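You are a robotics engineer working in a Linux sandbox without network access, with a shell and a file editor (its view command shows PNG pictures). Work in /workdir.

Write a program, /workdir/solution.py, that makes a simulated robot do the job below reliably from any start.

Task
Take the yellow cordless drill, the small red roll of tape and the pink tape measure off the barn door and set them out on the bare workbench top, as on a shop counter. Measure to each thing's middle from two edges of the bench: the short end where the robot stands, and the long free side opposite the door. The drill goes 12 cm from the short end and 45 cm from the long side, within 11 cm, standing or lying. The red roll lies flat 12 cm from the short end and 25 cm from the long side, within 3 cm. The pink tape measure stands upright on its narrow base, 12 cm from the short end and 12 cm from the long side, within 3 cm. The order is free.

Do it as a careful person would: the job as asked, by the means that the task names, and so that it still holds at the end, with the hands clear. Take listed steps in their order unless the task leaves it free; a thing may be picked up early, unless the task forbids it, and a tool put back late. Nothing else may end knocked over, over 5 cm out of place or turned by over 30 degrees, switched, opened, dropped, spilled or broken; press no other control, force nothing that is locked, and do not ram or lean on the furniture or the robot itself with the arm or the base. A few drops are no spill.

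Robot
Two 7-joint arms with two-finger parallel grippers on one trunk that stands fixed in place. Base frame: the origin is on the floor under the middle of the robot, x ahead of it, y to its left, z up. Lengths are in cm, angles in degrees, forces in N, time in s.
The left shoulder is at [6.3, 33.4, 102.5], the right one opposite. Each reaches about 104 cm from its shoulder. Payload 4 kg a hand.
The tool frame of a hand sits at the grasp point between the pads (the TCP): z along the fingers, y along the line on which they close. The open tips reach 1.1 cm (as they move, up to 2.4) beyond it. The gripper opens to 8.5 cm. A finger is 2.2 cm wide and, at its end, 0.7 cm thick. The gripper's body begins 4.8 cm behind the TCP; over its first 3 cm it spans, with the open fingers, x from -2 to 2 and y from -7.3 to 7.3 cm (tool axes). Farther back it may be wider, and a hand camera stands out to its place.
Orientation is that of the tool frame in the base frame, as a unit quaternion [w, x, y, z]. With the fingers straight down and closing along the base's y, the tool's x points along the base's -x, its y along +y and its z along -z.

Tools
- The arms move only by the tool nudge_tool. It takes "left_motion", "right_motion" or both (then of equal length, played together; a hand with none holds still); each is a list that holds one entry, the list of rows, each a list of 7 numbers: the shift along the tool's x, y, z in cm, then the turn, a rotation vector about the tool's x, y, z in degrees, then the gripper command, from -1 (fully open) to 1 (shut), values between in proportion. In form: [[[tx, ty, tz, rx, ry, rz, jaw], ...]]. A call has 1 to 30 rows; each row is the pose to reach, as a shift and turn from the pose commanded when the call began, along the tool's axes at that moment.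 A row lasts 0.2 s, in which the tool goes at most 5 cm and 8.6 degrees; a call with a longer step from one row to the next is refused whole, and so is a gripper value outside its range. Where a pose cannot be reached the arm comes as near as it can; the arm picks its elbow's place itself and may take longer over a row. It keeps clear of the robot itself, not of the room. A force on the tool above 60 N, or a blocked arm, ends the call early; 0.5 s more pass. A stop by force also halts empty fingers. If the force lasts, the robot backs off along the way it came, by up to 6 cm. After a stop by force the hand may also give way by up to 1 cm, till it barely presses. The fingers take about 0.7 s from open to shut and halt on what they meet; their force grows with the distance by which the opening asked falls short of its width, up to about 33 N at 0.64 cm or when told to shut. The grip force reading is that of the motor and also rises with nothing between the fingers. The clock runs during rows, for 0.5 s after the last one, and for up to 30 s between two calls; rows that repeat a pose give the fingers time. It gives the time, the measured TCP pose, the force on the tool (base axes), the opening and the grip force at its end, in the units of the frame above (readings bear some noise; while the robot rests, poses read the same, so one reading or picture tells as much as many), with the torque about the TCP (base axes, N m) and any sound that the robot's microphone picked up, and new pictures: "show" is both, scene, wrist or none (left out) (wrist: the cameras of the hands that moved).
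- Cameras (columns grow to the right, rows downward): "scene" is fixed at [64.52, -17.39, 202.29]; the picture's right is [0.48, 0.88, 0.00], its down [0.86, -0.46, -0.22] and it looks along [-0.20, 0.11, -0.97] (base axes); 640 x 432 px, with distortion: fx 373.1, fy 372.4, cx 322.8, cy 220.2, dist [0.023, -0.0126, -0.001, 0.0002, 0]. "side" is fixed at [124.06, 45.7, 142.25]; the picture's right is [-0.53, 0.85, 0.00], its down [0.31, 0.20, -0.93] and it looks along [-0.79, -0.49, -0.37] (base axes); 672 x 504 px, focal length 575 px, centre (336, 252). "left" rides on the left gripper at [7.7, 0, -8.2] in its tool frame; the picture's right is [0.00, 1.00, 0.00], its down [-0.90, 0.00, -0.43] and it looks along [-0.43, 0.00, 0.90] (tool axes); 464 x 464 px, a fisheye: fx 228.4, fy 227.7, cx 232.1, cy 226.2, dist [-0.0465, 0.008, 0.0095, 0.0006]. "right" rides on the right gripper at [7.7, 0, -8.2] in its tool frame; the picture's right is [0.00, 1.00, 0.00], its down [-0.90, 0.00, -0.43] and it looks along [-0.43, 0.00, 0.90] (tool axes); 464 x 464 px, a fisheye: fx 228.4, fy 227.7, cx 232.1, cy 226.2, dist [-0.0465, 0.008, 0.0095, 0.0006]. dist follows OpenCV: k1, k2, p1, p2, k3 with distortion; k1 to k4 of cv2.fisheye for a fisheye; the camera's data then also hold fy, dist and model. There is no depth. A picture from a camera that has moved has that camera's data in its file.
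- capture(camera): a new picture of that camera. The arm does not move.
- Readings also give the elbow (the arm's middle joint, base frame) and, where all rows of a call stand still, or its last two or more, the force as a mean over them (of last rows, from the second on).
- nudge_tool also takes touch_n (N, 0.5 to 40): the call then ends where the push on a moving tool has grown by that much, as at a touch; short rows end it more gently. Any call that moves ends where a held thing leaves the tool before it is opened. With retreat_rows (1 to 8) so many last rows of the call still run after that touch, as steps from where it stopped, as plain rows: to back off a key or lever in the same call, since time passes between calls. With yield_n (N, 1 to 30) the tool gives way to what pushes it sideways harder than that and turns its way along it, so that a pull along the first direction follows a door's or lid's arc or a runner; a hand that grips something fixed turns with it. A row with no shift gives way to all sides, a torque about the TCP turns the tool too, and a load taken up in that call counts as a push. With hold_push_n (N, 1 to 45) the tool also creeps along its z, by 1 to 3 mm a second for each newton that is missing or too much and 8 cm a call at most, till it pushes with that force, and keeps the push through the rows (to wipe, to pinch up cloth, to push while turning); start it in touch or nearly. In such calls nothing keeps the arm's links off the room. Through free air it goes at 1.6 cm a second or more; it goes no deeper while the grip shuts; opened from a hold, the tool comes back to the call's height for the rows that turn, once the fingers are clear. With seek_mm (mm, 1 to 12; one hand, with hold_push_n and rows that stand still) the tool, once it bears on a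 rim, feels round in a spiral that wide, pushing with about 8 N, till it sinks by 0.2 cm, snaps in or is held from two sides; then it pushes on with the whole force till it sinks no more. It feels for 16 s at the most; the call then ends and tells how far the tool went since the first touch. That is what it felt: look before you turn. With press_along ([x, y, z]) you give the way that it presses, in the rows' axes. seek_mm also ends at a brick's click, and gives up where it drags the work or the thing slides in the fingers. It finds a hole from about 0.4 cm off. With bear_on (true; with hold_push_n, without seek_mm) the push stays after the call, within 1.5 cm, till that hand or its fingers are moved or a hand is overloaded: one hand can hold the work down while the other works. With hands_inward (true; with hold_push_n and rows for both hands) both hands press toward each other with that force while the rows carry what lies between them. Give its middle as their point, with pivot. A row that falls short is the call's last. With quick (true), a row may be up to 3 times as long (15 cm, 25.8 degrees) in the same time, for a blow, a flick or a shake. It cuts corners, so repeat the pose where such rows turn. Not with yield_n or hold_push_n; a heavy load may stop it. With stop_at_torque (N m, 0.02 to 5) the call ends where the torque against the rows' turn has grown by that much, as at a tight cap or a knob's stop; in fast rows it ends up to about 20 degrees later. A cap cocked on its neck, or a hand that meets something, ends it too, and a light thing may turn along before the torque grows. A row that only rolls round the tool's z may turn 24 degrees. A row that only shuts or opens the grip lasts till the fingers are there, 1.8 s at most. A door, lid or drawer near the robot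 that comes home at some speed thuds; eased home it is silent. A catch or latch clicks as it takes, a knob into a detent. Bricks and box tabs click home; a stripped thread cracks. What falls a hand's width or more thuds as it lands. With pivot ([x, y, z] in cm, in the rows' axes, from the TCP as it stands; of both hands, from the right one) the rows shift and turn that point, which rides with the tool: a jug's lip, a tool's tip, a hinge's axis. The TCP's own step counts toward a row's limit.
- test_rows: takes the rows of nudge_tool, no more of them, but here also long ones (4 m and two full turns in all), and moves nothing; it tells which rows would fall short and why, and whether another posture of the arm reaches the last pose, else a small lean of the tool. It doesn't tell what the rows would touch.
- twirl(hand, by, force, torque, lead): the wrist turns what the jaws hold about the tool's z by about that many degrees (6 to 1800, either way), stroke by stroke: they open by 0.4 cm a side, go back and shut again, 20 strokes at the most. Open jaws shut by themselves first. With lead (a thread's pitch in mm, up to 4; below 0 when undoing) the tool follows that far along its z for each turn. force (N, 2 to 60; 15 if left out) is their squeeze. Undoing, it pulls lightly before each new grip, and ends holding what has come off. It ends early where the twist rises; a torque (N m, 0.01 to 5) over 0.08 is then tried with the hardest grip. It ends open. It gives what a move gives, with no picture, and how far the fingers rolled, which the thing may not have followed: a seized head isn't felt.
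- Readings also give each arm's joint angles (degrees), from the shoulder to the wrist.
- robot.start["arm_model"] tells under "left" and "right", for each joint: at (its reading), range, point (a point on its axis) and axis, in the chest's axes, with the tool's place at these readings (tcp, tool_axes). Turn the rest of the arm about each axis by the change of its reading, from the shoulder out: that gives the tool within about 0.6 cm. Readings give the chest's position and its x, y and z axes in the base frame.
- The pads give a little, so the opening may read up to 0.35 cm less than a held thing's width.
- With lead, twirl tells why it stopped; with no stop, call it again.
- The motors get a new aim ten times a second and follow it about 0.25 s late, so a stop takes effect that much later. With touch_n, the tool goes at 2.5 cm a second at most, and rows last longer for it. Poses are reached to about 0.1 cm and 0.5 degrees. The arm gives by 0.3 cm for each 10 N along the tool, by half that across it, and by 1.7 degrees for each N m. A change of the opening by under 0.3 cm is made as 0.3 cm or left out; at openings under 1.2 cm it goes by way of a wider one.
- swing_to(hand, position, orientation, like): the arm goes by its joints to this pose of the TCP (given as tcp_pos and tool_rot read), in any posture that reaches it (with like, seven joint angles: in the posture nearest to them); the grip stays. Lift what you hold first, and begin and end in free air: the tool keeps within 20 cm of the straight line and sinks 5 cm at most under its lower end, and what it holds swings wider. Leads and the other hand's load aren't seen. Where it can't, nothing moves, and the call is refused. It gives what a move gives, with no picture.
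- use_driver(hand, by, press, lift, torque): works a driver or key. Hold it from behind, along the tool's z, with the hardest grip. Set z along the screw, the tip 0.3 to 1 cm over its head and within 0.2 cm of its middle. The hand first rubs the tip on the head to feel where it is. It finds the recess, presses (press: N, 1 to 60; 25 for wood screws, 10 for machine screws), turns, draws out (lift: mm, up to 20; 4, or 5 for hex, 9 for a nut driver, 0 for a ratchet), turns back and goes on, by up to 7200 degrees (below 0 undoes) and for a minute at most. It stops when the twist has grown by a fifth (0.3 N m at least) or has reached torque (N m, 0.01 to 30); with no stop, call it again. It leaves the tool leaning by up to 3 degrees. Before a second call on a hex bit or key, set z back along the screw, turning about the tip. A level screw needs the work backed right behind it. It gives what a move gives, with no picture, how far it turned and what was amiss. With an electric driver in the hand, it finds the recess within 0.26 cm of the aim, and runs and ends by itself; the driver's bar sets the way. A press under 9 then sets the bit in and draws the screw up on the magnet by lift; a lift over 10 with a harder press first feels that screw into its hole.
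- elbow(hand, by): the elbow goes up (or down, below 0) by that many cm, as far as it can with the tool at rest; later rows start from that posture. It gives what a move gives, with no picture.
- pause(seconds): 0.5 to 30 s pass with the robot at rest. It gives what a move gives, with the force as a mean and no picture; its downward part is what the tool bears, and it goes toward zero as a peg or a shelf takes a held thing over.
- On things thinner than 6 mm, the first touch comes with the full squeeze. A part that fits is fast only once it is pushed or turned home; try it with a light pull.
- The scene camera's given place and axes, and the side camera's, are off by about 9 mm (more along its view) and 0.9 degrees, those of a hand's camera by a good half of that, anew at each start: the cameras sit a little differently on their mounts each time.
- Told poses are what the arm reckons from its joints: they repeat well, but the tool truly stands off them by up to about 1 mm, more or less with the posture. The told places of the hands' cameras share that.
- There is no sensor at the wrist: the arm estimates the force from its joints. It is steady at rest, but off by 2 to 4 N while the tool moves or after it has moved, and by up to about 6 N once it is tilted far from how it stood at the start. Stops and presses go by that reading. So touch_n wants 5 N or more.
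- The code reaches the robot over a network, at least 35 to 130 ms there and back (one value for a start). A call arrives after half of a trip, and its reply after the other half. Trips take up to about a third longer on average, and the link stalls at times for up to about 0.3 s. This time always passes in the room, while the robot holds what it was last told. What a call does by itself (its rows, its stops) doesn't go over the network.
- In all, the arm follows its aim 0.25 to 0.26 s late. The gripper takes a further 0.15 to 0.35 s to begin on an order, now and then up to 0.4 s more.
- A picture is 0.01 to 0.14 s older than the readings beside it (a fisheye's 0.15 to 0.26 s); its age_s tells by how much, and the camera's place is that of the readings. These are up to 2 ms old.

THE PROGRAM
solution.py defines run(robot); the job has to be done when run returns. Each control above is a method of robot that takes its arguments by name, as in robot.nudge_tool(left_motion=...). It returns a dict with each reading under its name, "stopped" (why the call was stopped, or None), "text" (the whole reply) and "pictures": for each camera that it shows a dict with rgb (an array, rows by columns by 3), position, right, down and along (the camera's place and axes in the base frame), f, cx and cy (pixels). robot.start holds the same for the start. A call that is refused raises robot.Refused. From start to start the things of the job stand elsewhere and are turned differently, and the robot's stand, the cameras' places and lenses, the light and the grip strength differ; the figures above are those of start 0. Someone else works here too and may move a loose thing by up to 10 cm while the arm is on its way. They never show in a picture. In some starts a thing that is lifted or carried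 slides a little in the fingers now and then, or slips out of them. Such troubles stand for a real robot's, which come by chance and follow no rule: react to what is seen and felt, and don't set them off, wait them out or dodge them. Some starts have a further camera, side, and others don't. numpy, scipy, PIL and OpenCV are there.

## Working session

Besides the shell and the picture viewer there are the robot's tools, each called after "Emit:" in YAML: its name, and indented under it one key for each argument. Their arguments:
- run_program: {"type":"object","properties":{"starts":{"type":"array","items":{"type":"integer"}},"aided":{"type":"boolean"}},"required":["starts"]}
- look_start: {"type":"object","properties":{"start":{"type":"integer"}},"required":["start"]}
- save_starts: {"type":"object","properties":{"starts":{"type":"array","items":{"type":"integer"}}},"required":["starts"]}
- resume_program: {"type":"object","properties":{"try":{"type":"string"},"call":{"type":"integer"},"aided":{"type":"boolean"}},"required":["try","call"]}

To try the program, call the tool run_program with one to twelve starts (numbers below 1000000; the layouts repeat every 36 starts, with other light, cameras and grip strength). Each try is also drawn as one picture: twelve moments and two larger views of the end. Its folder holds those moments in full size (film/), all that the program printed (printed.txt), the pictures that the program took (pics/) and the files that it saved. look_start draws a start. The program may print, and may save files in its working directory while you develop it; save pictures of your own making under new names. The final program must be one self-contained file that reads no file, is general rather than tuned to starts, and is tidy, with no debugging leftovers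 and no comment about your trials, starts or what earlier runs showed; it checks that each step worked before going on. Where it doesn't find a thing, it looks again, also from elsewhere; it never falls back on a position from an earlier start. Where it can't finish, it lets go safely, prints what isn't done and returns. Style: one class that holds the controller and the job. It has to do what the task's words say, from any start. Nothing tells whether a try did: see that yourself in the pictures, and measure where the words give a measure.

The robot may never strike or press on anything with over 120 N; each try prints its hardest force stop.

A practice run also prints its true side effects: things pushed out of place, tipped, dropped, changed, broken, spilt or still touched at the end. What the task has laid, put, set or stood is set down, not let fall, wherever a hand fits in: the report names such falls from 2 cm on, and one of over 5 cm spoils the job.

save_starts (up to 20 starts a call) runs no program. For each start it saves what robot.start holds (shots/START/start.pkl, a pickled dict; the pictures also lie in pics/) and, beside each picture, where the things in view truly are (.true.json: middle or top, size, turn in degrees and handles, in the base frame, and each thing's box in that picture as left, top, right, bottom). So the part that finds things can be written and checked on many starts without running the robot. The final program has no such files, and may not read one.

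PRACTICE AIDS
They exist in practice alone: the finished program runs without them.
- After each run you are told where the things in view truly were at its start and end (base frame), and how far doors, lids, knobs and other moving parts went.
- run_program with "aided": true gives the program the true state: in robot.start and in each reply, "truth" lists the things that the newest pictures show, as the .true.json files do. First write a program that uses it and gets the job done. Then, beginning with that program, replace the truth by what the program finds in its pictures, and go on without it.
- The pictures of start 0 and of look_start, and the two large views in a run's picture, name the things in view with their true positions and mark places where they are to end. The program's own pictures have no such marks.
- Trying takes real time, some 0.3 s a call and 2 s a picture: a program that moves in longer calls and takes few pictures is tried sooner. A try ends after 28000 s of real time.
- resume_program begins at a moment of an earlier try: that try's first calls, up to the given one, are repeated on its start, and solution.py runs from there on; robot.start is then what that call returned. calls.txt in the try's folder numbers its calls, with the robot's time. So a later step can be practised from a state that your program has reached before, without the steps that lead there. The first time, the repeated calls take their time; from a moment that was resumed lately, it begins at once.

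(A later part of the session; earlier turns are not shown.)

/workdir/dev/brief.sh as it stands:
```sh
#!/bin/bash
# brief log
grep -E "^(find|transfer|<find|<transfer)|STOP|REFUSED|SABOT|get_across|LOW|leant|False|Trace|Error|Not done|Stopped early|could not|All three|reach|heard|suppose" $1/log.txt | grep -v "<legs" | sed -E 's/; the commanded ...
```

Emit:
run_program:
  starts: [39,40,41,44,45,46]
  aided: true

```text
start 39: the program ran to its end; ended at 331 s after 188 calls; force stops 0; side effects: none; picture: runs/010_start39/film.png
truly, at the start (base frame, cm): cordless drill middle [34.8, -34.1, 105.4], turned 112.0 degrees; workbench top top [144.0, 10.6, 86.0], turned 90.0 degrees; insulating tape middle [52.7, -24.8, 91.3], turned 57.0 degrees; tape measure middle [76.1, -24.8, 93.9], turned 90.0 degrees; drill gear slider middle [34.4, -34.2, 116.2], slid to 0.0 (shut 0.0, open 1.2); drill clutch collar middle [41.5, -31.4, 112.6], turned to 0.0 degrees (shut 0.0, open 240.0); drill direction switch middle [35.0, -33.5, 108.9], slid to 0.5 (shut -0.5, open 0.5); drill chuck middle [45.0, -30.0, 112.6], turned to -0.0 degrees (shut 0.0, open 360.0); chuck sleeve middle [45.2, -29.9, 112.6], turned to 0.0 degrees (shut 0.0, open 180.0); drill trigger middle [36.4, -33.5, 106.7], slid to -0.0 (shut 0.0, open 0.9); 35 mm Forstner bit middle [49.2, -28.3, 112.6], turned 112.0 degrees; black battery pack release key middle [39.8, -32.1, 95.3], turned to -0.0 degrees (shut 0.0, open 9.0); black battery pack middle [35.5, -33.8, 93.0], turned 112.0 degrees
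truly, at the end (base frame, cm): cordless drill middle [59.6, -5.7, 101.0], turned 117.0 degrees; workbench top top [144.0, 10.6, 86.0], turned 90.0 degrees; insulating tape middle [60.7, 14.8, 86.9], turned 88.0 degrees; tape measure middle [60.7, 27.7, 89.5], turned 138.0 degrees; drill gear slider middle [59.3, -5.9, 111.8], slid to 0.0 (shut 0.0, open 1.2); drill direction switch middle [59.7, -5.1, 104.5], slid to 0.5 (shut -0.5, open 0.5); drill clutch collar middle [66.0, -2.4, 108.2], turned to 0.0 degrees (shut 0.0, open 240.0); drill trigger middle [61.1, -4.9, 102.3], slid to -0.0 (shut 0.0, open 0.9); drill chuck middle [69.5, -0.7, 108.2], turned to 0.0 degrees (shut 0.0, open 360.0); chuck sleeve middle [69.6, -0.6, 108.2], turned to 0.0 degrees (shut 0.0, open 180.0); 35 mm Forstner bit middle [73.4, 1.4, 108.2], turned 117.0 degrees; black battery pack release key middle [64.4, -3.3, 90.9], turned to -0.0 degrees (shut 0.0, open 9.0); black battery pack middle [60.3, -5.3, 88.6], turned 117.0 degrees
truly, parts that move: drill gear slider slides from 0 (shut) to 12 (open) mm: 0 at the start, 0 to 0 on the way, 0 at the end; drill clutch collar turns from 0 (shut) to 240 (open) degrees: 0 at the start, 0 to 0 on the way, 0 at the end; drill direction switch slides from -5 (shut) to 5 (open) mm: 5 at the start, 5 to 5 on the way, 5 at the end; drill chuck turns from 0 (shut) to 360 (open) degrees: -0 at the start, -0 to -0 on the way, 0 at the end; chuck sleeve turns from 0 (shut) to 180 (open) degrees: 0 at the start, 0 to 0 on the way, 0 at the end; drill trigger slides from 0 (shut) to 9 (open) mm: -0 at the start, -0 to -0 on the way, -0 at the end; black battery pack release key turns from 0 (shut) to 9 (open) degrees: -0 at the start, -0 to -0 on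 the way, -0 at the end
missing [] t 331.0

start 40: the program ran to its end; ended at 346 s after 205 calls; force stops 0; side effects: none; picture: runs/010_start40/film.png
truly, at the start (base frame, cm): cordless drill middle [29.8, -29.2, 105.4], turned 112.0 degrees; insulating tape middle [57.5, -17.9, 91.3], turned -78.0 degrees; tape measure middle [76.2, -18.5, 93.9], turned 90.0 degrees; drill chuck middle [40.0, -24.9, 112.6], turned to -0.0 degrees (shut 0.0, open 360.0); chuck sleeve middle [40.2, -24.9, 112.6], turned to 0.0 degrees (shut 0.0, open 180.0); drill clutch collar middle [36.5, -26.4, 112.6], turned to 0.0 degrees (shut 0.0, open 240.0); 35 mm Forstner bit middle [44.1, -23.2, 112.6], turned 112.0 degrees; drill gear slider middle [29.4, -29.3, 116.2], slid to 0.0 (shut 0.0, open 1.2); drill direction switch middle [30.0, -28.5, 108.9], slid to 0.5 (shut -0.5, open 0.5); drill trigger middle [31.4, -28.5, 106.7], slid to -0.0 (shut 0.0, open 0.9); black battery pack release key middle [34.7, -27.1, 95.3], turned to -0.0 degrees (shut 0.0, open 9.0); black battery pack middle [30.5, -28.8, 93.0], turned 112.0 degrees
truly, at the end (base frame, cm): cordless drill middle [54.7, -0.7, 101.0], turned 124.0 degrees; workbench top top [139.0, 15.6, 86.0], turned 90.0 degrees; insulating tape middle [54.7, 18.9, 86.9], turned -26.0 degrees; tape measure middle [55.7, 32.7, 89.5], turned 144.0 degrees; drill gear slider middle [54.4, -0.9, 111.8], slid to 0.0 (shut 0.0, open 1.2); drill direction switch middle [54.8, -0.1, 104.5], slid to 0.5 (shut -0.5, open 0.5); drill clutch collar middle [60.8, 3.3, 108.2], turned to 0.0 degrees (shut 0.0, open 240.0); drill chuck middle [63.9, 5.5, 108.2], turned to 0.0 degrees (shut 0.0, open 360.0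); chuck sleeve middle [64.1, 5.5, 108.2], turned to 0.0 degrees (shut 0.0, open 180.0); drill trigger middle [56.2, 0.2, 102.3], slid to -0.0 (shut 0.0, open 0.9); 35 mm Forstner bit middle [67.6, 7.9, 108.2], turned 124.0 degrees; black battery pack release key middle [59.2, 2.3, 90.9], turned to -0.0 degrees (shut 0.0, open 9.0); black battery pack middle [55.4, -0.2, 88.6], turned 124.0 degrees
truly, parts that move: drill chuck turns from 0 (shut) to 360 (open) degrees: -0 at the start, -0 to -0 on the way, 0 at the end; chuck sleeve turns from 0 (shut) to 180 (open) degrees: 0 at the start, 0 to 0 on the way, 0 at the end; drill clutch collar turns from 0 (shut) to 240 (open) degrees: 0 at the start, 0 to 0 on the way, 0 at the end; drill gear slider slides from 0 (shut) to 12 (open) mm: 0 at the start, 0 to 0 on the way, 0 at the end; drill direction switch slides from -5 (shut) to 5 (open) mm: 5 at the start, 5 to 5 on the way, 5 at the end; drill trigger slides from 0 (shut) to 9 (open) mm: -0 at the start, -0 to -0 on the way, -0 at the end; black battery pack release key turns from 0 (shut) to 9 (open) degrees: -0 at the start, -0 to -0 on the way, -0 at the end
missing [] t 345.9

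start 41: the program ran to its end; ended at 421 s after 247 calls; force stops 0; side effects: none; picture: runs/010_start41/film.png
truly, at the start (base frame, cm): cordless drill middle [34.7, -34.1, 105.4], turned 112.0 degrees; workbench top top [144.0, 10.5, 86.0], turned 90.0 degrees; insulating tape middle [56.4, -30.7, 91.3], turned 126.0 degrees; tape measure middle [70.6, -29.6, 93.9], turned 90.0 degrees; drill clutch collar middle [41.5, -31.4, 112.6], turned to 0.0 degrees (shut 0.0, open 240.0); drill chuck middle [45.0, -30.0, 112.6], turned to -0.0 degrees (shut 0.0, open 360.0); chuck sleeve middle [45.2, -29.9, 112.6], turned to 0.0 degrees (shut 0.0, open 180.0); drill gear slider middle [34.4, -34.3, 116.2], slid to 0.0 (shut 0.0, open 1.2); 35 mm Forstner bit middle [49.2, -28.3, 112.6], turned 112.0 degrees; drill direction switch middle [35.0, -33.5, 108.9], slid to 0.5 (shut -0.5, open 0.5); drill trigger middle [36.4, -33.5, 106.7], slid to -0.0 (shut 0.0, open 0.9); black battery pack release key middle [39.7, -32.1, 95.3], turned to -0.0 degrees (shut 0.0, open 9.0); black battery pack middle [35.5, -33.8, 93.0], turned 112.0 degrees
truly, at the end (base frame, cm): cordless drill middle [60.2, -5.0, 101.0], turned 117.0 degrees; workbench top top [144.0, 10.5, 86.0], turned 90.0 degrees; insulating tape middle [60.6, 15.2, 86.9], turned 164.0 degrees; tape measure middle [60.6, 28.1, 89.5], turned 139.0 degrees; drill gear slider middle [59.9, -5.1, 111.8], slid to 0.0 (shut 0.0, open 1.2); drill direction switch middle [60.3, -4.3, 104.5], slid to 0.5 (shut -0.5, open 0.5); drill clutch collar middle [66.6, -1.7, 108.2], turned to 0.0 degrees (shut 0.0, open 240.0); drill trigger middle [61.7, -4.2, 102.3], slid to -0.0 (shut 0.0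, open 0.9); drill chuck middle [70.0, 0.1, 108.2], turned to 0.0 degrees (shut 0.0, open 360.0); chuck sleeve middle [70.2, 0.1, 108.2], turned to 0.0 degrees (shut 0.0, open 180.0); 35 mm Forstner bit middle [74.0, 2.1, 108.2], turned 117.0 degrees; black battery pack release key middle [65.0, -2.5, 90.9], turned to -0.0 degrees (shut 0.0, open 9.0); black battery pack middle [60.9, -4.6, 88.6], turned 117.0 degrees
truly, parts that move: drill clutch collar turns from 0 (shut) to 240 (open) degrees: 0 at the start, 0 to 0 on the way, 0 at the end; drill chuck turns from 0 (shut) to 360 (open) degrees: -0 at the start, -0 to -0 on the way, 0 at the end; chuck sleeve turns from 0 (shut) to 180 (open) degrees: 0 at the start, 0 to 0 on the way, 0 at the end; drill gear slider slides from 0 (shut) to 12 (open) mm: 0 at the start, 0 to 0 on the way, 0 at the end; drill direction switch slides from -5 (shut) to 5 (open) mm: 5 at the start, 5 to 5 on the way, 5 at the end; drill trigger slides from 0 (shut) to 9 (open) mm: -0 at the start, -0 to -0 on the way, -0 at the end; black battery pack release key turns from 0 (shut) to 9 (open) degrees: -0 at the start, -0 to -0 on the way, -0 at the end
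missing [] t 420.7

start 44: the program ran to its end; ended at 310 s after 180 calls; force stops 0; side effects: none; picture: runs/010_start44/film.png
truly, at the start (base frame, cm): cordless drill middle [39.8, -44.1, 105.4], turned 112.0 degrees; insulating tape middle [63.0, -34.1, 91.3], turned 166.0 degrees; tape measure middle [87.3, -39.8, 93.9], turned 90.0 degrees; drill gear slider middle [39.4, -44.2, 116.2], slid to 0.0 (shut 0.0, open 1.2); drill clutch collar middle [46.5, -41.4, 112.6], turned to 0.0 degrees (shut 0.0, open 240.0); drill direction switch middle [40.0, -43.5, 108.9], slid to 0.5 (shut -0.5, open 0.5); drill chuck middle [50.1, -39.9, 112.6], turned to -0.0 degrees (shut 0.0, open 360.0); chuck sleeve middle [50.2, -39.9, 112.6], turned to 0.0 degrees (shut 0.0, open 180.0); drill trigger middle [41.4, -43.5, 106.7], slid to -0.0 (shut 0.0, open 0.9); 35 mm Forstner bit middle [54.2, -38.3, 112.6], turned 112.0 degrees; black battery pack release key middle [44.8, -42.1, 95.3], turned to -0.0 degrees (shut 0.0, open 9.0); black battery pack middle [40.5, -43.8, 93.0], turned 112.0 degrees
truly, at the end (base frame, cm): cordless drill middle [65.6, -15.3, 101.0], turned 106.0 degrees; workbench top top [149.0, 0.6, 86.0], turned 90.0 degrees; insulating tape middle [65.6, 4.9, 86.9], turned -160.0 degrees; tape measure middle [65.8, 17.7, 89.5], turned 131.0 degrees; drill gear slider middle [65.3, -15.4, 111.8], slid to 0.0 (shut 0.0, open 1.2); drill direction switch middle [65.9, -14.7, 104.5], slid to 0.5 (shut -0.5, open 0.5); drill clutch collar middle [72.6, -13.3, 108.2], turned to 0.0 degrees (shut 0.0, open 240.0); drill trigger middle [67.3, -14.8, 102.3], slid to -0.0 (shut 0.0, open 0.9); drill chuck middle [76.3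, -12.3, 108.2], turned to 0.0 degrees (shut 0.0, open 360.0); chuck sleeve middle [76.5, -12.3, 108.2], turned to 0.0 degrees (shut 0.0, open 180.0); 35 mm Forstner bit middle [80.6, -11.1, 108.2], turned 106.0 degrees; black battery pack release key middle [70.8, -13.8, 90.9], turned to -0.0 degrees (shut 0.0, open 9.0); black battery pack middle [66.5, -15.1, 88.6], turned 106.0 degrees
truly, parts that move: drill gear slider slides from 0 (shut) to 12 (open) mm: 0 at the start, 0 to 0 on the way, 0 at the end; drill clutch collar turns from 0 (shut) to 240 (open) degrees: 0 at the start, 0 to 0 on the way, 0 at the end; drill direction switch slides from -5 (shut) to 5 (open) mm: 5 at the start, 5 to 5 on the way, 5 at the end; drill chuck turns from 0 (shut) to 360 (open) degrees: -0 at the start, -0 to -0 on the way, 0 at the end; chuck sleeve turns from 0 (shut) to 180 (open) degrees: 0 at the start, 0 to 0 on the way, 0 at the end; drill trigger slides from 0 (shut) to 9 (open) mm: -0 at the start, -0 to -0 on the way, -0 at the end; black battery pack release key turns from 0 (shut) to 9 (open) degrees: -0 at the start, -0 to -0 on the way, -0 at the end
missing [] t 309.9

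start 45: the program ran to its end; ended at 349 s after 199 calls; force stops 0; side effects: none; picture: runs/010_start45/film.png
truly, at the start (base frame, cm): cordless drill middle [34.7, -29.7, 105.4], turned 114.0 degrees; workbench top top [144.0, 15.6, 86.0], turned 90.0 degrees; insulating tape middle [66.4, -19.0, 91.3], turned -155.0 degrees; tape measure middle [94.6, -24.7, 93.9], turned 90.0 degrees; chuck sleeve middle [44.9, -25.1, 112.6], turned to 0.4 degrees (shut 0.0, open 180.0); drill chuck middle [44.8, -25.2, 112.6], turned to 0.0 degrees (shut 0.0, open 360.0); 35 mm Forstner bit middle [48.9, -23.4, 112.6], turned 114.0 degrees; drill clutch collar middle [41.3, -26.7, 112.6], turned to 0.0 degrees (shut 0.0, open 240.0); drill gear slider middle [34.4, -29.9, 116.2], slid to 0.0 (shut 0.0, open 1.2); drill trigger middle [36.3, -29.0, 106.7], slid to -0.0 (shut 0.0, open 0.9); black battery pack release key middle [39.6, -27.5, 95.3], turned to -0.0 degrees (shut 0.0, open 9.0); black battery pack middle [35.4, -29.4, 93.0], turned 114.0 degrees
truly, at the end (base frame, cm): cordless drill middle [60.6, -0.2, 101.0], turned 121.0 degrees; workbench top top [144.0, 15.6, 86.0], turned 90.0 degrees; insulating tape middle [60.7, 19.9, 86.9], turned -123.0 degrees; tape measure middle [60.7, 32.8, 89.5], turned 140.0 degrees; drill gear slider middle [60.3, -0.4, 111.8], slid to -0.0 (shut 0.0, open 1.2); drill clutch collar middle [66.8, 3.6, 108.2], turned to 0.0 degrees (shut 0.0, open 240.0); drill trigger middle [62.1, 0.7, 102.3], slid to -0.0 (shut 0.0, open 0.9); drill chuck middle [70.1, 5.6, 108.2], turned to 0.0 degrees (shut 0.0, open 360.0); chuck sleeve middle [70.2, 5.6, 108.2], turned to 0.0 degrees (shut 0.0,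 open 180.0); 35 mm Forstner bit middle [73.9, 7.9, 108.2], turned 121.0 degrees; black battery pack release key middle [65.2, 2.6, 90.9], turned to -0.0 degrees (shut 0.0, open 9.0); black battery pack middle [61.3, 0.2, 88.6], turned 121.0 degrees
truly, parts that move: chuck sleeve turns from 0 (shut) to 180 (open) degrees: 0.4 at the start, 0 to 0.4 on the way, 0 at the end; drill chuck turns from 0 (shut) to 360 (open) degrees: 0 at the start, 0 to 0 on the way, 0 at the end; drill clutch collar turns from 0 (shut) to 240 (open) degrees: 0 at the start, 0 to 0 on the way, 0 at the end; drill gear slider slides from 0 (shut) to 12 (open) mm: 0 at the start, 0 to 0 on the way, -0 at the end; drill trigger slides from 0 (shut) to 9 (open) mm: -0 at the start, -0 to -0 on the way, -0 at the end; black battery pack release key turns from 0 (shut) to 9 (open) degrees: -0 at the start, -0 to -0 on the way, -0 at the end; drill direction switch slides from -5 (shut) to 5 (open) mm: 5 at the start, 5 to 5 on the way, 5 at the end
missing [] t 349.1

start 46: the program ran to its end; ended at 326 s after 192 calls; force stops 0; side effects: none; picture: runs/010_start46/film.png
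truly, at the start (base frame, cm): cordless drill middle [34.7, -34.1, 105.4], turned 112.0 degrees; insulating tape middle [68.4, -23.5, 91.3], turned -82.0 degrees; tape measure middle [92.1, -25.3, 93.9], turned 90.0 degrees; drill clutch collar middle [41.5, -31.4, 112.6], turned to 0.0 degrees (shut 0.0, open 240.0); drill chuck middle [45.0, -30.0, 112.6], turned to -0.0 degrees (shut 0.0, open 360.0); chuck sleeve middle [45.2, -29.9, 112.6], turned to 0.0 degrees (shut 0.0, open 180.0); drill gear slider middle [34.4, -34.3, 116.2], slid to 0.0 (shut 0.0, open 1.2); drill direction switch middle [35.0, -33.5, 108.9], slid to 0.5 (shut -0.5, open 0.5); 35 mm Forstner bit middle [49.2, -28.3, 112.6], turned 112.0 degrees; drill trigger middle [36.4, -33.5, 106.7], slid to -0.0 (shut 0.0, open 0.9); black battery pack release key middle [39.7, -32.1, 95.3], turned to -0.0 degrees (shut 0.0, open 9.0); black battery pack middle [35.5, -33.8, 93.0], turned 112.0 degrees
truly, at the end (base frame, cm): cordless drill middle [59.2, -6.1, 101.0], turned 117.0 degrees; workbench top top [144.0, 10.5, 86.0], turned 90.0 degrees; insulating tape middle [60.7, 14.9, 86.9], turned -50.0 degrees; tape measure middle [60.8, 27.7, 89.5], turned 138.0 degrees; drill gear slider middle [58.8, -6.2, 111.8], slid to 0.0 (shut 0.0, open 1.2); drill direction switch middle [59.3, -5.4, 104.5], slid to 0.5 (shut -0.5, open 0.5); drill clutch collar middle [65.6, -2.8, 108.2], turned to 0.0 degrees (shut 0.0, open 240.0); drill chuck middle [69.1, -1.1, 108.2], turned to 0.0 degrees (shut 0.0, open 360.0); drill trigger middle [60.7, -5.3, 102.3], slid to -0.0 (shut 0.0, open 0.9); chuck sleeve middle [69.2, -1.0, 108.2], turned to 0.0 degrees (shut 0.0, open 180.0); 35 mm Forstner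 bit middle [73.0, 1.0, 108.2], turned 117.0 degrees; black battery pack release key middle [64.0, -3.6, 90.9], turned to -0.0 degrees (shut 0.0, open 9.0); black battery pack middle [59.9, -5.7, 88.6], turned 117.0 degrees
truly, parts that move: drill clutch collar turns from 0 (shut) to 240 (open) degrees: 0 at the start, 0 to 0 on the way, 0 at the end; drill chuck turns from 0 (shut) to 360 (open) degrees: -0 at the start, -0 to -0 on the way, 0 at the end; chuck sleeve turns from 0 (shut) to 180 (open) degrees: 0 at the start, 0 to 0 on the way, 0 at the end; drill gear slider slides from 0 (shut) to 12 (open) mm: 0 at the start, 0 to 0 on the way, 0 at the end; drill direction switch slides from -5 (shut) to 5 (open) mm: 5 at the start, 5 to 5 on the way, 5 at the end; drill trigger slides from 0 (shut) to 9 (open) mm: -0 at the start, -0 to -0 on the way, -0 at the end; black battery pack release key turns from 0 (shut) to 9 (open) degrees: -0 at the start, -0 to -0 on the way, -0 at the end
missing [] t 325.5
```

```bash
cd /workdir; for r in runs/010_*; do echo "== $r"; dev/brief.sh $r 170 | grep -vE "^(find|<find|<transfer)|suppose|<survey" ; done
```

```text
== runs/010_start39
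transfer drill (-12, 97)
   #53 nudge t=113.0 uvz=[-11.03  97.74 113.43] F=[-0.4, 0.0, -16.6] w=6.8 q=[-31, -2, 7, 95, 0, 69, 0] STOP row 5 the force on the tool changed by as much as was asked
 <confirm drill 1.5 pic16 0.0s: False uvz=[-11.98  96.95 112.61] yaw=-38.9 up=1.00 err=[1.77 0.03 0.01] dyaw=-0.9 ttilt=90
transfer roll of tape (12, 25)
transfer tape measure (12, 12)
transfer drill (12, 45)
All three things are in place.
== runs/010_start40
transfer drill (-12, 97)
   #53 nudge t=110.2 uvz=[-10.95  97.74 113.68] F=[1.0, 0.9, -14.6] w=6.81 q=[-21, -12, 13, 102, 4, 71, -4] STOP row 5 the force on the tool changed by as much as was ask
transfer roll of tape (12, 25)
  <overlap roll of tape pic25 0.0s: 0.00 LOW uvz=[13.84 62.74 91.35] yaw=135.9 up=1.00 err=[7.23 1.42 0.05] dyaw=-146.1 ttilt=0
 <approach roll of tape pic25 0.1s: False 
transfer roll of tape (12, 25)
  <likeness roll of tape pic37 0.0s: -0.02 LOW uvz=[11.97 24.95 88.16] yaw=-146.4 up=1.00 err=[-1.26 -0.24  1.16] dyaw=-120.4 ttilt=0
 <carry roll of tape pic37 0.2s: False uvz=[11.97 24.95 88.16] yaw=-146.4 up=1.00 err=[-1.26 -0.24  1.16] dyaw=-120.4 ttilt=0
   #113 nudge t=194.5 uvz=[11.71 25.06 89.56] F=[-0.3, 1.0, -2.4] w=6.0 q=[44, 50, -7, 61, 7, 49, -4] STOP row 5 the force on the tool changed by as much as was asked
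transfer tape measure (12, 12)
transfer drill (12, 45)
   #176 nudge t=304.7 uvz=[ 12.97  44.26 109.96] F=[-1.3, 0.7, -13.5] w=6.81 q=[17, 31, -32, 63, 19, 72, -12] STOP row 4 the force on the tool changed by as much as was a
All three things are in place.
== runs/010_start41
transfer drill (-12, 97)
  REFUSED swing_to it found no way there; nothing moved
transfer roll of tape (12, 25)
transfer tape measure (12, 12)
  <likeness tape measure pic45 0.0s: 0.30 LOW uvz=[12.61 48.93 90.67] yaw=111.8 up=1.00 err=[-0.1  -0.13  0.37] dyaw=-0.2 ttilt=1
 <carry tape measure pic45 0.1s: False uvz=[12.61 48.93 90.67] yaw=111.8 up=1.00 err=[-0.1  -0.13  0.37] dyaw=-0.2 ttilt=1
   #134 nudge t=232.2 uvz=[12.59 48.85 90.33] F=[-0.4, 0.4, -2.3] w=7.56 q=[24, 30, 0, 107, 12, 8, -14] STOP row 5 the force on the tool changed by as much as was asked
transfer tape measure (12, 12)
  <likeness tape measure pic54 0.0s: 0.44 LOW uvz=[12.44 48.7  90.69] yaw=111.8 up=1.00 err=[-0.01  0.02  1.19] dyaw=-1.2 ttilt=0
 <carry tape measure pic54 0.1s: False uvz=[12.44 48.7  90.69] yaw=111.8 up=1.00 err=[-0.01  0.02  1.19] dyaw=-1.2 ttilt=0
   #159 nudge t=267.5 uvz=[12.49 48.68 91.14] F=[-0.7, 2.7, -0.8] w=7.56 q=[26, 29, 2, 107, 5, 9, -8] STOP row 4 the force on the tool changed by as much as was asked
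transfer tape measure (12, 12)
transfer drill (12, 45)
   #218 nudge t=377.9 uvz=[ 13.09  44.3  109.32] F=[-1.4, 0.5, -11.4] w=6.79 q=[14, 33, -28, 59, 18, 73, -10] STOP row 6 the force on the tool changed by as much as was a
All three things are in place.
== runs/010_start44
transfer drill (-12, 97)
transfer roll of tape (12, 25)
transfer tape measure (12, 12)
transfer drill (12, 45)
All three things are in place.
== runs/010_start45
transfer drill (-12, 97)
transfer roll of tape (12, 25)
transfer tape measure (12, 12)
transfer drill (12, 45)
All three things are in place.
== runs/010_start46
transfer drill (-12, 97)
transfer roll of tape (12, 25)
transfer tape measure (12, 12)
transfer drill (12, 45)
 <confirm drill 1.5 pic49 0.0s: False uvz=[ 12.1   44.88 108.24] yaw=26.9 up=1.00 err=[1.91 0.13 0.03] dyaw=-0.1 ttilt=90
All three things are in place.
```

```bash
cd /workdir && grep -n -A100 "^transfer tape measure" runs/010_start41/log.txt | cut -c1-235 | head -125
```

```text
109:transfer tape measure (12, 12)
110- <choose tape measure (12, 12) pic38 0.0s: {'cost': 31.7, 'place': [12, 12], 'yaw': -0.7, 'tilt': 35, 'point': [70.7, -29.5, 94.3], 'width': 7.6, 'pitch': 0.0, 'twist': 0} 
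111- approach tape measure
112-   #116 swing t=209.2 uvz=[ 14.1   69.51 105.83] F=[-2.0, 0.5, -1.0] w=8.52 q=[4, 14, -2, 99, 7, 33, -11]  
113-   misfit 0.031 whole 1.00
114-  <confirm tape measure 1.2 pic39 0.0s: True uvz=[22.13 69.56 93.9 ] yaw=90.5 up=1.00 err=[ 0.1  -0.03  0.  ] dyaw=0.5 ttilt=0
115-   #119 nudge t=214.2 uvz=[ 18.19  69.57 100.04] F=[-3.6, 1.5, -0.6] w=8.52 q=[4, 22, -1, 98, 8, 25, -10]  
116-   misfit 0.047 whole 1.00
117-  <confirm tape measure 1.2 pic40 0.0s: True uvz=[22.19 69.58 93.9 ] yaw=90.7 up=1.00 err=[ 0.08 -0.09  0.  ] dyaw=0.7 ttilt=0
118-   #122 nudge t=219.0 uvz=[22.22 69.49 94.31] F=[-2.0, 0.6, 0.9] w=8.52 q=[3, 31, -1, 96, 7, 18, -9]  
119-  <overlap tape measure pic41 0.0s: 0.98 uvz=[22.19 69.58 93.9 ] yaw=90.7 up=1.00 err=[ 0.08 -0.09  0.  ] dyaw=0.7 ttilt=0
120- <approach tape measure pic41 0.1s: True 
121- carry tape measure
122-   #125 nudge t=222.5 uvz=[22.21 69.52 94.35] F=[-2.7, 0.8, 0.7] w=7.56 q=[3, 31, -1, 96, 7, 18, -9]  
123-  <legs tape measure pic42 0.0s: [(10, False, [15.5, 64.0, 95.5]), (17, True, [12.5, 48.9, 91.1]), (13, False, [13.6, 37.2, 91.1]), (22, True, [20.4, 17.9, 91.1]), (13, False, [12.0, 11.9, 91.1])] 
124-   #127 nudge t=223.7 uvz=[22.2  69.55 95.39] F=[-2.4, 0.7, -4.2] w=7.56 q=[3, 30, -1, 95, 7, 20, -9]  
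125-  <likeness tape measure pic43 0.0s: 0.95 uvz=[22.18 69.59 94.95] yaw=90.6 up=1.00 err=[-0.03 -0.07 -0.05] dyaw=-0.4 ttilt=0
126-   #130 nudge t=227.1 uvz=[15.41 64.07 95.47] F=[-0.7, 0.6, -3.2] w=7.56 q=[7, 24, -3, 106, 8, 16, -9]  
127-  <likeness tape measure pic44 0.0s: 0.82 uvz=[15.4  64.13 95.02] yaw=97.3 up=1.00 err=[-0.06 -0.1   0.02] dyaw=-0.7 ttilt=1
128-   #132 nudge t=230.1 uvz=[12.61 48.86 91.12] F=[-2.6, -0.2, -3.6] w=7.56 q=[24, 30, -1, 106, 12, 9, -13]  
129-  <likeness tape measure pic45 0.0s: 0.30 LOW uvz=[12.61 48.93 90.67] yaw=111.8 up=1.00 err=[-0.1  -0.13  0.37] dyaw=-0.2 ttilt=1
130- <carry tape measure pic45 0.1s: False uvz=[12.61 48.93 90.67] yaw=111.8 up=1.00 err=[-0.1  -0.13  0.37] dyaw=-0.2 ttilt=1
131- let_go tape measure -1.1
132-   #134 nudge t=232.2 uvz=[12.59 48.85 90.33] F=[-0.4, 0.4, -2.3] w=7.56 q=[24, 30, 0, 107, 12, 8, -14] STOP stopped in row 5 (right hand): the force on the tool changed by as much as was asked; the commanded pose now lies on the r
133-   #135 nudge t=233.6 uvz=[12.59 48.84 90.34] F=[-0.5, 0.3, -0.7] w=8.47 q=[24, 30, 0, 107, 12, 8, -14]  
134-   #136 nudge t=236.4 uvz=[  5.06  51.84 101.8 ] F=[-0.2, 0.1, -1.7] w=8.47 q=[20, 11, -6, 111, 8, 23, -10]  
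135- <let_go tape measure -1.1 pic45 0.0s: None 
136-<transfer tape measure (12, 12) pic45 0.3s: True uvz=[12.61 48.93 89.53] yaw=111.8 up=1.00 err=[-0.06 -0.04  0.03] dyaw=-0.2 ttilt=0
137-find tape measure
138-  #138 swing t=239.7 uvz=[ 10.49  57.57 102.85] F=[-2.5, 0.0, 0.7] w=8.47 q=[-2, 28, -1, 83, -36, 66, 35]  
139-  #141 swing t=245.5 uvz=[  4.72  44.7  102.8 ] F=[-2.4, -0.8, -1.3] w=8.47 q=[49, 27, 1, 84, 36, 65, -34]  
140- <recognise tape measure pic48 0.3s: 0.160 marks 0 views 2 
141-<find tape measure pic48 0.3s: True uvz=[12.52 48.63 89.5 ] yaw=112.5 up=1.00 err=[ 0.24 -0.07  0.  ] dyaw=0.5 ttilt=0
142:transfer tape measure (12, 12)
143- <choose tape measure (12, 12) pic49 0.0s: {'cost': 30.7, 'place': [12, 12], 'yaw': 22.5, 'tilt': 35, 'point': [61.1, -8.5, 89.9], 'width': 7.6, 'pitch': 0.0, 'twist': 0} 
144- approach tape measure
145-   #145 swing t=250.3 uvz=[  5.08  51.73 101.4 ] F=[-1.9, 2.7, -1.1] w=8.47 q=[24, 11, -1, 112, 4, 22, -6]  
146-   misfit 0.043 whole 1.00
147-  <confirm tape measure 1.2 pic50 0.0s: True uvz=[12.5  48.67 89.5 ] yaw=112.0 up=1.00 err=[ 0.21 -0.03  0.  ] dyaw=0.0 ttilt=0
148-   #148 nudge t=255.0 uvz=[ 8.8  50.15 95.6 ] F=[-2.5, -0.6, 0.2] w=8.47 q=[25, 21, 0, 111, 5, 13, -7]  
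149-   misfit 0.059 whole 1.00
150-  <confirm tape measure 1.2 pic51 0.0s: True uvz=[12.5  48.68 89.5 ] yaw=111.8 up=1.00 err=[ 0.21 -0.03  0.  ] dyaw=-0.2 ttilt=0
151-   #151 nudge t=259.7 uvz=[12.53 48.69 89.92] F=[-1.8, 0.9, -0.5] w=8.47 q=[25, 31, 1, 108, 5, 7, -7]  
152-  <overlap tape measure pic52 0.0s: 0.98 uvz=[12.5  48.68 89.5 ] yaw=111.8 up=1.00 err=[ 0.21 -0.03  0.  ] dyaw=-0.2 ttilt=0
153- <approach tape measure pic52 0.1s: True 
154- carry tape measure
155-   #154 nudge t=262.9 uvz=[12.54 48.69 89.95] F=[-1.8, 1.1, -0.3] w=7.56 q=[26, 31, 2, 107, 5, 7, -8]  
156-  <legs tape measure pic53 0.0s: [(13, False, [13.8, 37.1, 91.1]), (21, True, [20.5, 18.9, 91.1]), (14, False, [12.0, 12.0, 91.1])] 
157-   #156 nudge t=264.3 uvz=[12.56 48.68 91.12] F=[0.5, 2.8, -0.2] w=7.56 q=[26, 29, 2, 107, 5, 9, -8]  
158-  <likeness tape measure pic54 0.0s: 0.44 LOW uvz=[12.44 48.7  90.69] yaw=111.8 up=1.00 err=[-0.01  0.02  1.19] dyaw=-1.2 ttilt=0
159- <carry tape measure pic54 0.1s: False uvz=[12.44 48.7  90.69] yaw=111.8 up=1.00 err=[-0.01  0.02  1.19] dyaw=-1.2 ttilt=0
160- let_go tape measure 0.3
161-   #159 nudge t=267.5 uvz=[12.49 48.68 91.14] F=[-0.7, 2.7, -0.8] w=7.56 q=[26, 29, 2, 107, 5, 9, -8] STOP stopped in row 4 (right hand): the force on the tool changed by as much as was asked; the commanded pose now lies on the row
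162-   #160 nudge t=268.9 uvz=[12.49 48.68 91.14] F=[-0.2, 3.2, -1.6] w=8.47 q=[26, 29, 2, 107, 5, 9, -8]  
163-   #161 nudge t=271.8 uvz=[  5.02  51.73 102.53] F=[-1.0, 1.0, -1.9] w=8.47 q=[25, 10, 0, 111, 5, 24, -7]  
164- <let_go tape measure 0.3 pic54 0.0s: None 
165-<transfer tape measure (12, 12) pic54 0.2s: True uvz=[12.44 48.7  89.5 ] yaw=111.8 up=1.00 err=[-0.01  0.02  0.  ] dyaw=-1.2 ttilt=0
166-find tape measure
167-  #163 swing t=274.9 uvz=[ 10.33  57.37 102.84] F=[-4.2, 0.4, 0.2] w=8.47 q=[-2, 28, -1, 84, -36, 66, 34]  
168-  #166 swing t=280.7 uvz=[  4.57  44.52 102.82] F=[0.3, -1.1, -0.3] w=8.47 q=[49, 27, 1, 84, 36, 65, -34]  
169- <recognise tape measure pic57 0.4s: 0.157 marks 0 views 2 
170-<find tape measure pic57 0.4s: True uvz=[12.46 48.46 89.5 ] yaw=113.2 up=1.00 err=[ 0.2  -0.09  0.  ] dyaw=0.2 ttilt=0
171:transfer tape measure (12, 12)
172- <choose tape measure (12, 12) pic58 0.1s: {'cost': 30.5, 'place': [12, 12], 'yaw': 23.2, 'tilt': 35, 'point': [61.0, -8.4, 89.9], 'width': 7.6, 'pitch': 0.0, 'twist': 0} 
173- approach tape measure
174-   #170 swing t=285.5 uvz=[  5.09  51.59 101.36] F=[-1.9, 2.2, -1.0] w=8.47 q=[23, 11, -2, 112, 3, 22, -4]  
175-   misfit 0.040 whole 1.00
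176-  <confirm tape measure 1.2 pic59 0.0s: True uvz=[12.47 48.49 89.5 ] yaw=113.2 up=1.00 err=[ 0.17 -0.09  0.  ] dyaw=0.2 ttilt=0
177-   #173 nudge t=290.2 uvz=[ 8.8  50.12 95.63] F=[-3.5, 0.7, -0.2] w=8.47 q=[24, 21, 0, 111, 4, 14, -5]  
178-   misfit 0.062 whole 1.00
179-  <confirm tape measure 1.2 pic60 0.0s: True uvz=[12.45 48.52 89.5 ] yaw=112.5 up=1.00 err=[ 0.16 -0.07  0.  ] dyaw=-0.5 ttilt=0
180-   #176 nudge t=294.9 uvz=[12.42 48.53 89.96] F=[-1.4, -1.0, -1.0] w=8.47 q=[25, 31, 1, 107, 4, 7, -5]  
181-  <overlap tape measure pic61 0.0s: 0.98 uvz=[12.45 48.52 89.5 ] yaw=112.5 up=1.00 err=[ 0.16 -0.07  0.  ] dyaw=-0.5 ttilt=0
182- <approach tape measure pic61 0.1s: True 
183- carry tape measure
184-   #179 nudge t=298.1 uvz=[12.45 48.49 89.97] F=[-0.9, -0.1, 0.2] w=7.56 q=[25, 31, 1, 107, 4, 7, -5]  
185-  <legs tape measure pic62 0.0s: [(14, False, [14.2, 36.1, 91.1]), (20, True, [20.4, 18.8, 91.1]), (14, False, [12.0, 12.0, 91.1])] 
186-   #181 nudge t=299.3 uvz=[12.51 48.55 91.01] F=[-2.1, 0.7, -4.9] w=7.56 q=[25, 30, 0, 107, 4, 9, -5]  
187-  <likeness tape measure pic63 0.0s: 0.97 uvz=[12.49 48.56 90.52] yaw=112.5 up=1.00 err=[-0.08 -0.01  0.02] dyaw=-0.5 ttilt=0
188-   #184 nudge t=303.3 uvz=[14.25 36.09 90.97] F=[-2.0, 1.5, -3.3] w=7.56 q=[34, 37, 0, 91, 5, 17, -6]  
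189-  <likeness tape measure pic64 0.0s: 0.97 uvz=[14.25 36.11 90.5 ] yaw=121.1 up=1.00 err=[-0.05 -0.01 -0.  ] dyaw=-0.9 ttilt=0
190-   #186 nudge t=307.2 uvz=[20.37 18.81 91.35] F=[-2.2, 0.7, -3.6] w=7.56 q=[39, 57, -4, 50, 5, 38, -3]  
191-  <likeness tape measure pic65 0.0s: 0.86 uvz=[20.38 18.83 90.88] yaw=129.9 up=1.00 err=[ 0.02 -0.03 -0.02] dyaw=-1.1 ttilt=0
192-   #188 nudge t=310.4 uvz=[11.93 11.95 90.76] F=[-2.8, -0.3, -2.6] w=7.56 q=[46, 55, -4, 54, 6, 35, -3]  
193-  <likeness tape measure pic66 0.0s: 0.89 uvz=[11.94 11.96 90.29] yaw=138.0 up=1.00 err=[-0.05 -0.08 -0.01] dyaw=-1.0 ttilt=0
194- <carry tape measure pic66 0.2s: True uvz=[11.94 11.96 90.29] yaw=138.0 up=1.00 err=[-0.05 -0.08 -0.01] dyaw=-1.0 ttilt=0
195- let_go tape measure 0.9
196-   #190 nudge t=311.9 uvz=[11.99 11.9  89.97] F=[-1.8, 1.2, 1.2] w=7.56 q=[46, 56, -5, 55, 6, 34, -3]  
197-   #191 nudge t=313.2 uvz=[11.97 11.93 89.75] F=[-1.6, -0.1, 0.5] w=8.47 q=[46, 56, -5, 55, 6, 34, -3]  
198-   #192 nudge t=316.1 uvz=[  6.63  17.95 101.27] F=[-1.7, 1.2, -1.4] w=8.47 q=[45, 38, -6, 68, 6, 38, -4]  
199- <let_go tape measure 0.9 pic66 0.0s: None 
200-  misfit 0.056 whole 1.00
201- <confirm tape measure 1.5 pic67 0.0s: True uvz=[11.82 11.7  89.52] yaw=138.8 up=1.00 err=[ 0.28 -0.13  0.02] dyaw=-0.2 ttilt=0
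202-<transfer tape measure (12, 12) pic67 0.3s: True uvz=[11.82 11.7  89.52] yaw=138.8 up=1.00 err=[ 0.28 -0.13  0.02] dyaw=-0.2 ttilt=0
203-transfer drill (12, 45)
204- <choose drill (12, 45) pic68 0.0s: {'cost': 4.6, 'place': [12, 45], 'yaw': -35.6, 'tilt': 18, 'point': [37.2, -57.6, 113.0], 'width': 6.8, 'pitch': 0.1, 'twist': 0} 
205- approach drill
206-   #196 swing t=322.1 uvz=[-14.77  95.24 126.34] F=[-0.7, 0.7, -1.2] w=8.47 q=[-37, -5, 3, 74, -1, 93, 4]  
207-   misfit 0.086 whole 1.00
208-  <confirm drill 1.2 pic69 0.0s: True uvz=[-12.27  97.05 112.63] yaw=-35.7 up=1.00 err=[ 0.02 -0.12  0.03] dyaw=1.3 ttilt=90
209-   #199 nudge t=326.7 uvz=[-13.01  96.55 119.67] F=[-1.7, 0.0, 0.8] w=8.47 q=[-37, -4, 2, 86, -1, 80, 3]  
210-   misfit 0.090 whole 1.00
211-  <confirm drill 1.2 pic70 0.0s: True uvz=[-12.22  97.07 112.63] yaw=-36.7 up=1.00 err=[ 0.07 -0.09  0.03] dyaw=0.3 ttilt=90
212-   #202 nudge t=331.5 uvz=[-11.18  97.87 113.04] F=[-2.5, 1.3, 0.0] w=8.47 q=[-36, -2, 2, 95, 0, 68, 2]  
213-  <overlap drill pic71 0.0s: 0.75 uvz=[-12.22  97.07 112.63] yaw=-36.7 up=1.00 err=[ 0.07 -0.09  0.03] dyaw=0.3 ttilt=90
214- <approach drill pic71 0.1s: True 
215- carry drill
216-   #205 nudge t=334.9 uvz=[-11.13  97.75 113.12] F=[0.0, 3.0, 1.0] w=6.79 q=[-36, -2, 3, 95, -1, 68, 3]  
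217-  <legs drill pic71 0.0s: [(9, False, [-9.3, 90.9, 114.2]), (9, False, [-9.2, 82.8, 114.2]), (9, False, [-9.1, 74.6, 114.2]), (2, False, [-9.0, 73.6, 114.2]), (10, True, [-2.2, 69.3, 114.2]), (9, False, [5.4, 68.2, 114.2]), (5, Fal
218-   #206 nudge t=336.0 uvz=[-11.11  97.94 113.41] F=[-1.3, 1.6, -20.1] w=6.79 q=[-36, -1, 3, 94, -1, 70, 3]  
219-   #208 nudge t=342.4 uvz=[ -9.36  90.82 114.87] F=[-2.4, -0.4, -19.5] w=6.79 q=[-31, -5, -2, 95, -1, 71, 2]  
220-   #209 nudge t=346.6 uvz=[ -9.27  82.85 114.24] F=[-1.1, -1.1, -18.9] w=6.79 q=[-26, -9, -7, 100, -2, 71, 4]  
221-   #210 nudge t=350.7 uvz=[ -9.12  74.58 114.25] F=[-1.5, -0.7, -18.8] w=6.79 q=[-23, -10, -15, 100, -5, 72, 7]  
222-   #211 nudge t=351.9 uvz=[ -9.01  73.66 114.26] F=[-2.1, -1.5, -17.6] w=6.79 q=[-22, -11, -16, 100, -5, 72, 7]  
223-   #212 nudge t=356.1 uvz=[ -2.11  69.22 114.15] F=[-2.6, 2.0, -18.9] w=6.79 q=[-17, 0, -22, 92, 0, 70, 1]  
224-   #213 nudge t=360.7 uvz=[  5.45  68.2  114.2 ] F=[-0.9, 0.2, -19.2] w=6.79 q=[-12, 11, -23, 80, 6, 72, -4]  
225-   #214 nudge t=362.9 uvz=[  8.5   66.05 114.16] F=[-1.8, -1.4, -19.0] w=6.79 q=[-9, 16, -23, 74, 8, 73, -5]  
226-   #215 nudge t=370.4 uvz=[ 11.16  52.15 113.67] F=[-1.4, -0.5, -18.8] w=6.79 q=[5, 26, -28, 62, 15, 77, -9]  
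227-   #216 nudge t=373.6 uvz=[ 11.68  47.86 109.72] F=[-2.3, -0.1, -17.9] w=6.79 q=[10, 29, -28, 65, 17, 71, -10]  
228-   #217 nudge t=375.9 uvz=[ 13.07  44.33 109.92] F=[-3.0, -0.6, -17.7] w=6.79 q=[14, 33, -28, 57, 18, 75, -10]  
229- <carry drill pic71 0.1s: True uvz=[ 11.97  45.01 109.43] yaw=26.9 up=1.00 err=[ 0.19 -0.12  0.63] dyaw=-0.1 ttilt=91
230- let_go drill -0.0
231-   #218 nudge t=377.9 uvz=[ 13.09  44.3  109.32] F=[-1.4, 0.5, -11.4] w=6.79 q=[14, 33, -28, 59, 18, 73, -10] STOP stopped in row 6 (right hand): the force on the tool changed by as much as was asked; the commanded pose now lies on
232-   #219 nudge t=379.0 uvz=[ 13.07  44.31 109.31] F=[-3.0, 0.2, -6.6] w=6.79 q=[14, 33, -28, 59, 18, 73, -10]  
233-   #220 nudge t=380.0 uvz=[ 13.04  44.32 109.3 ] F=[-3.7, -0.4, -1.8] w=6.79 q=[14, 33, -28, 59, 18, 73, -10]  
```

```bash
cd /workdir && grep -n -B8 -A6 "REFUSED" runs/010_start41/log.txt | cut -c1-235; grep -A42 "^transfer drill (12, 45)" runs/010_start46/log.txt | cut -c1-200 | tail -30
```

```text
59-find tape measure
60-  #68 swing t=144.2 uvz=[ 17.92  78.31 107.15] F=[-2.1, 1.0, -0.3] w=8.52 q=[-21, 33, 0, 66, -34, 74, 26]  
61-  #71 swing t=149.8 uvz=[ 17.37  64.22 107.2 ] F=[0.3, -0.4, -1.3] w=8.52 q=[24, 33, 0, 67, 34, 74, -25]  
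62- <recognise tape measure pic21 0.3s: 0.070 marks 0 views 2 
63-<find tape measure pic21 0.3s: True uvz=[22.14 69.53 93.9 ] yaw=90.0 up=1.00 err=[ 0.13 -0.03  0.  ] dyaw=0.0 ttilt=0
64-<suppose tape measure pic22 0.0s: None 
65-find tape measure
66-  #75 swing t=155.8 uvz=[ 17.27  77.1  107.19] F=[-2.1, 1.2, -0.2] w=8.52 q=[-21, 32, -1, 68, -34, 74, 26]  
67:  REFUSED swing_to it found no way there; nothing moved
68-  #79 nudge t=160.1 uvz=[ 16.48  63.04 107.25] F=[-2.7, -1.4, -1.2] w=8.52 q=[35, 32, 18, 69, 24, 70, -19]  
69- <recognise tape measure pic24 0.3s: 0.068 marks 0 views 2 
70-<find tape measure pic24 0.3s: True uvz=[22.17 69.54 93.9 ] yaw=90.3 up=1.00 err=[ 0.12 -0.06  0.  ] dyaw=0.3 ttilt=0
71-transfer roll of tape (12, 25)
72- <choose roll of tape (12, 25) pic25 0.1s: {'cost': 0.0, 'place': [12, 25], 'yaw': 3.0, 'tilt': 20, 'point': [56.1, -30.7, 92.8], 'width': 6.1, 'pitch': 0.0, 'twist': 0} 
73- approach roll of tape
   #143 nudge t=236.0 uvz=[-11.49  97.45 113.02] F=[1.8, -1.3, -0.2] w=6.84 q=[-37, -2, 2, 95, -1, 69, 2]  
  <legs drill pic48 0.0s: [(9, False, [-9.4, 90.5, 114.2]), (9, False, [-9.3, 82.3, 114.2]), (9, False, [-9.1, 74.2, 114.1]), (2, False, [-8.8, 73.2, 114.1]), (9, True, [-2.6, 69.4, 114.1]), (9, False
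   #144 nudge t=237.0 uvz=[-11.44  97.54 113.43] F=[2.0, -0.4, -18.3] w=6.8 q=[-37, -1, 2, 94, -1, 70, 2]  
   #146 nudge t=243.2 uvz=[ -9.36  90.39 114.78] F=[1.1, -1.9, -17.7] w=6.8 q=[-31, -5, -3, 95, -1, 71, 2]  
   #147 nudge t=247.4 uvz=[ -9.35  82.4  114.18] F=[2.7, -2.2, -15.6] w=6.8 q=[-26, -9, -7, 99, -2, 71, 5]  
   #148 nudge t=251.4 uvz=[ -9.01  74.22 114.09] F=[1.7, 0.0, -16.4] w=6.8 q=[-24, -10, -16, 100, -5, 72, 7]  
   #149 nudge t=252.5 uvz=[ -8.91  73.21 114.21] F=[2.6, -1.0, -17.1] w=6.8 q=[-23, -10, -16, 100, -6, 72, 7]  
   #150 nudge t=256.3 uvz=[ -2.55  69.37 114.08] F=[2.8, -2.3, -18.4] w=6.8 q=[-18, 0, -23, 92, 0, 70, 1]  
   #151 nudge t=260.8 uvz=[  4.99  68.6  114.07] F=[1.5, -1.8, -17.2] w=6.8 q=[-14, 11, -23, 80, 5, 72, -4]  
   #152 nudge t=263.8 uvz=[  9.91  65.73 114.18] F=[1.2, -1.6, -16.7] w=6.8 q=[-8, 18, -24, 71, 9, 74, -6]  
   #153 nudge t=271.1 uvz=[ 12.1   52.07 112.65] F=[1.7, -0.7, -17.3] w=6.8 q=[5, 27, -28, 62, 15, 76, -9]  
   #154 nudge t=274.0 uvz=[ 12.68  48.53 109.77] F=[2.3, -1.6, -17.2] w=6.8 q=[9, 30, -28, 62, 17, 73, -10]  
   #155 nudge t=277.1 uvz=[ 13.24  44.3  109.82] F=[1.3, -0.8, -17.9] w=6.8 q=[13, 34, -28, 56, 18, 75, -10]  
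 <carry drill pic48 0.1s: True uvz=[ 12.1   44.88 109.42] yaw=26.9 up=1.00 err=[0.53 0.04 0.01] dyaw=-0.1 ttilt=94
 let_go drill -0.1
   #156 nudge t=278.7 uvz=[ 13.16  44.38 108.95] F=[1.0, -2.3, -9.3] w=6.8 q=[13, 34, -28, 59, 18, 73, -10]  
   #157 nudge t=279.6 uvz=[ 13.11  44.4  108.94] F=[0.7, -3.3, -5.7] w=6.8 q=[13, 33, -28, 59, 18, 72, -10]  
   #158 nudge t=280.4 uvz=[ 13.13  44.46 108.92] F=[0.2, -3.9, -2.4] w=6.8 q=[13, 33, -28, 59, 18, 72, -10]  
   #159 nudge t=283.5 uvz=[ 13.01  44.54 108.52] F=[1.5, -0.5, 1.4] w=8.51 q=[13, 33, -28, 60, 18, 72, -10]  
   #160 nudge t=286.1 uvz=[  9.26  46.39 121.07] F=[2.9, -1.2, 1.0] w=8.51 q=[15, 29, -28, 43, 16, 92, -7]  
 <let_go drill -0.1 pic48 0.0s: None 
  misfit 0.049 whole 1.00
 <confirm drill 1.5 pic49 0.0s: False uvz=[ 12.1   44.88 108.24] yaw=26.9 up=1.00 err=[1.91 0.13 0.03] dyaw=-0.1 ttilt=90
<transfer drill (12, 45) pic49 0.3s: True uvz=[ 12.1   44.88 108.24] yaw=26.9 up=1.00 err=[1.91 0.13 0.03] dyaw=-0.1 ttilt=90
find drill
  #164 swing t=289.5 uvz=[  8.39  49.72 123.06] F=[1.2, 0.2, -0.2] w=8.51 q=[17, 23, -1, 48, -12, 91, 6]  
  #167 swing t=292.7 uvz=[  6.06  45.07 122.97] F=[1.8, -1.8, 0.0] w=8.51 q=[36, 23, 0, 48, 12, 91, -5]  
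 <recognise drill pic52 0.1s: 0.066 marks 0 views 2 
<find drill pic52 0.1s: True uvz=[ 10.46  45.83 108.2 ] yaw=26.3 up=1.00 err=[0.02 0.02 0.  ] dyaw=-0.7 ttilt=90
find drill
```

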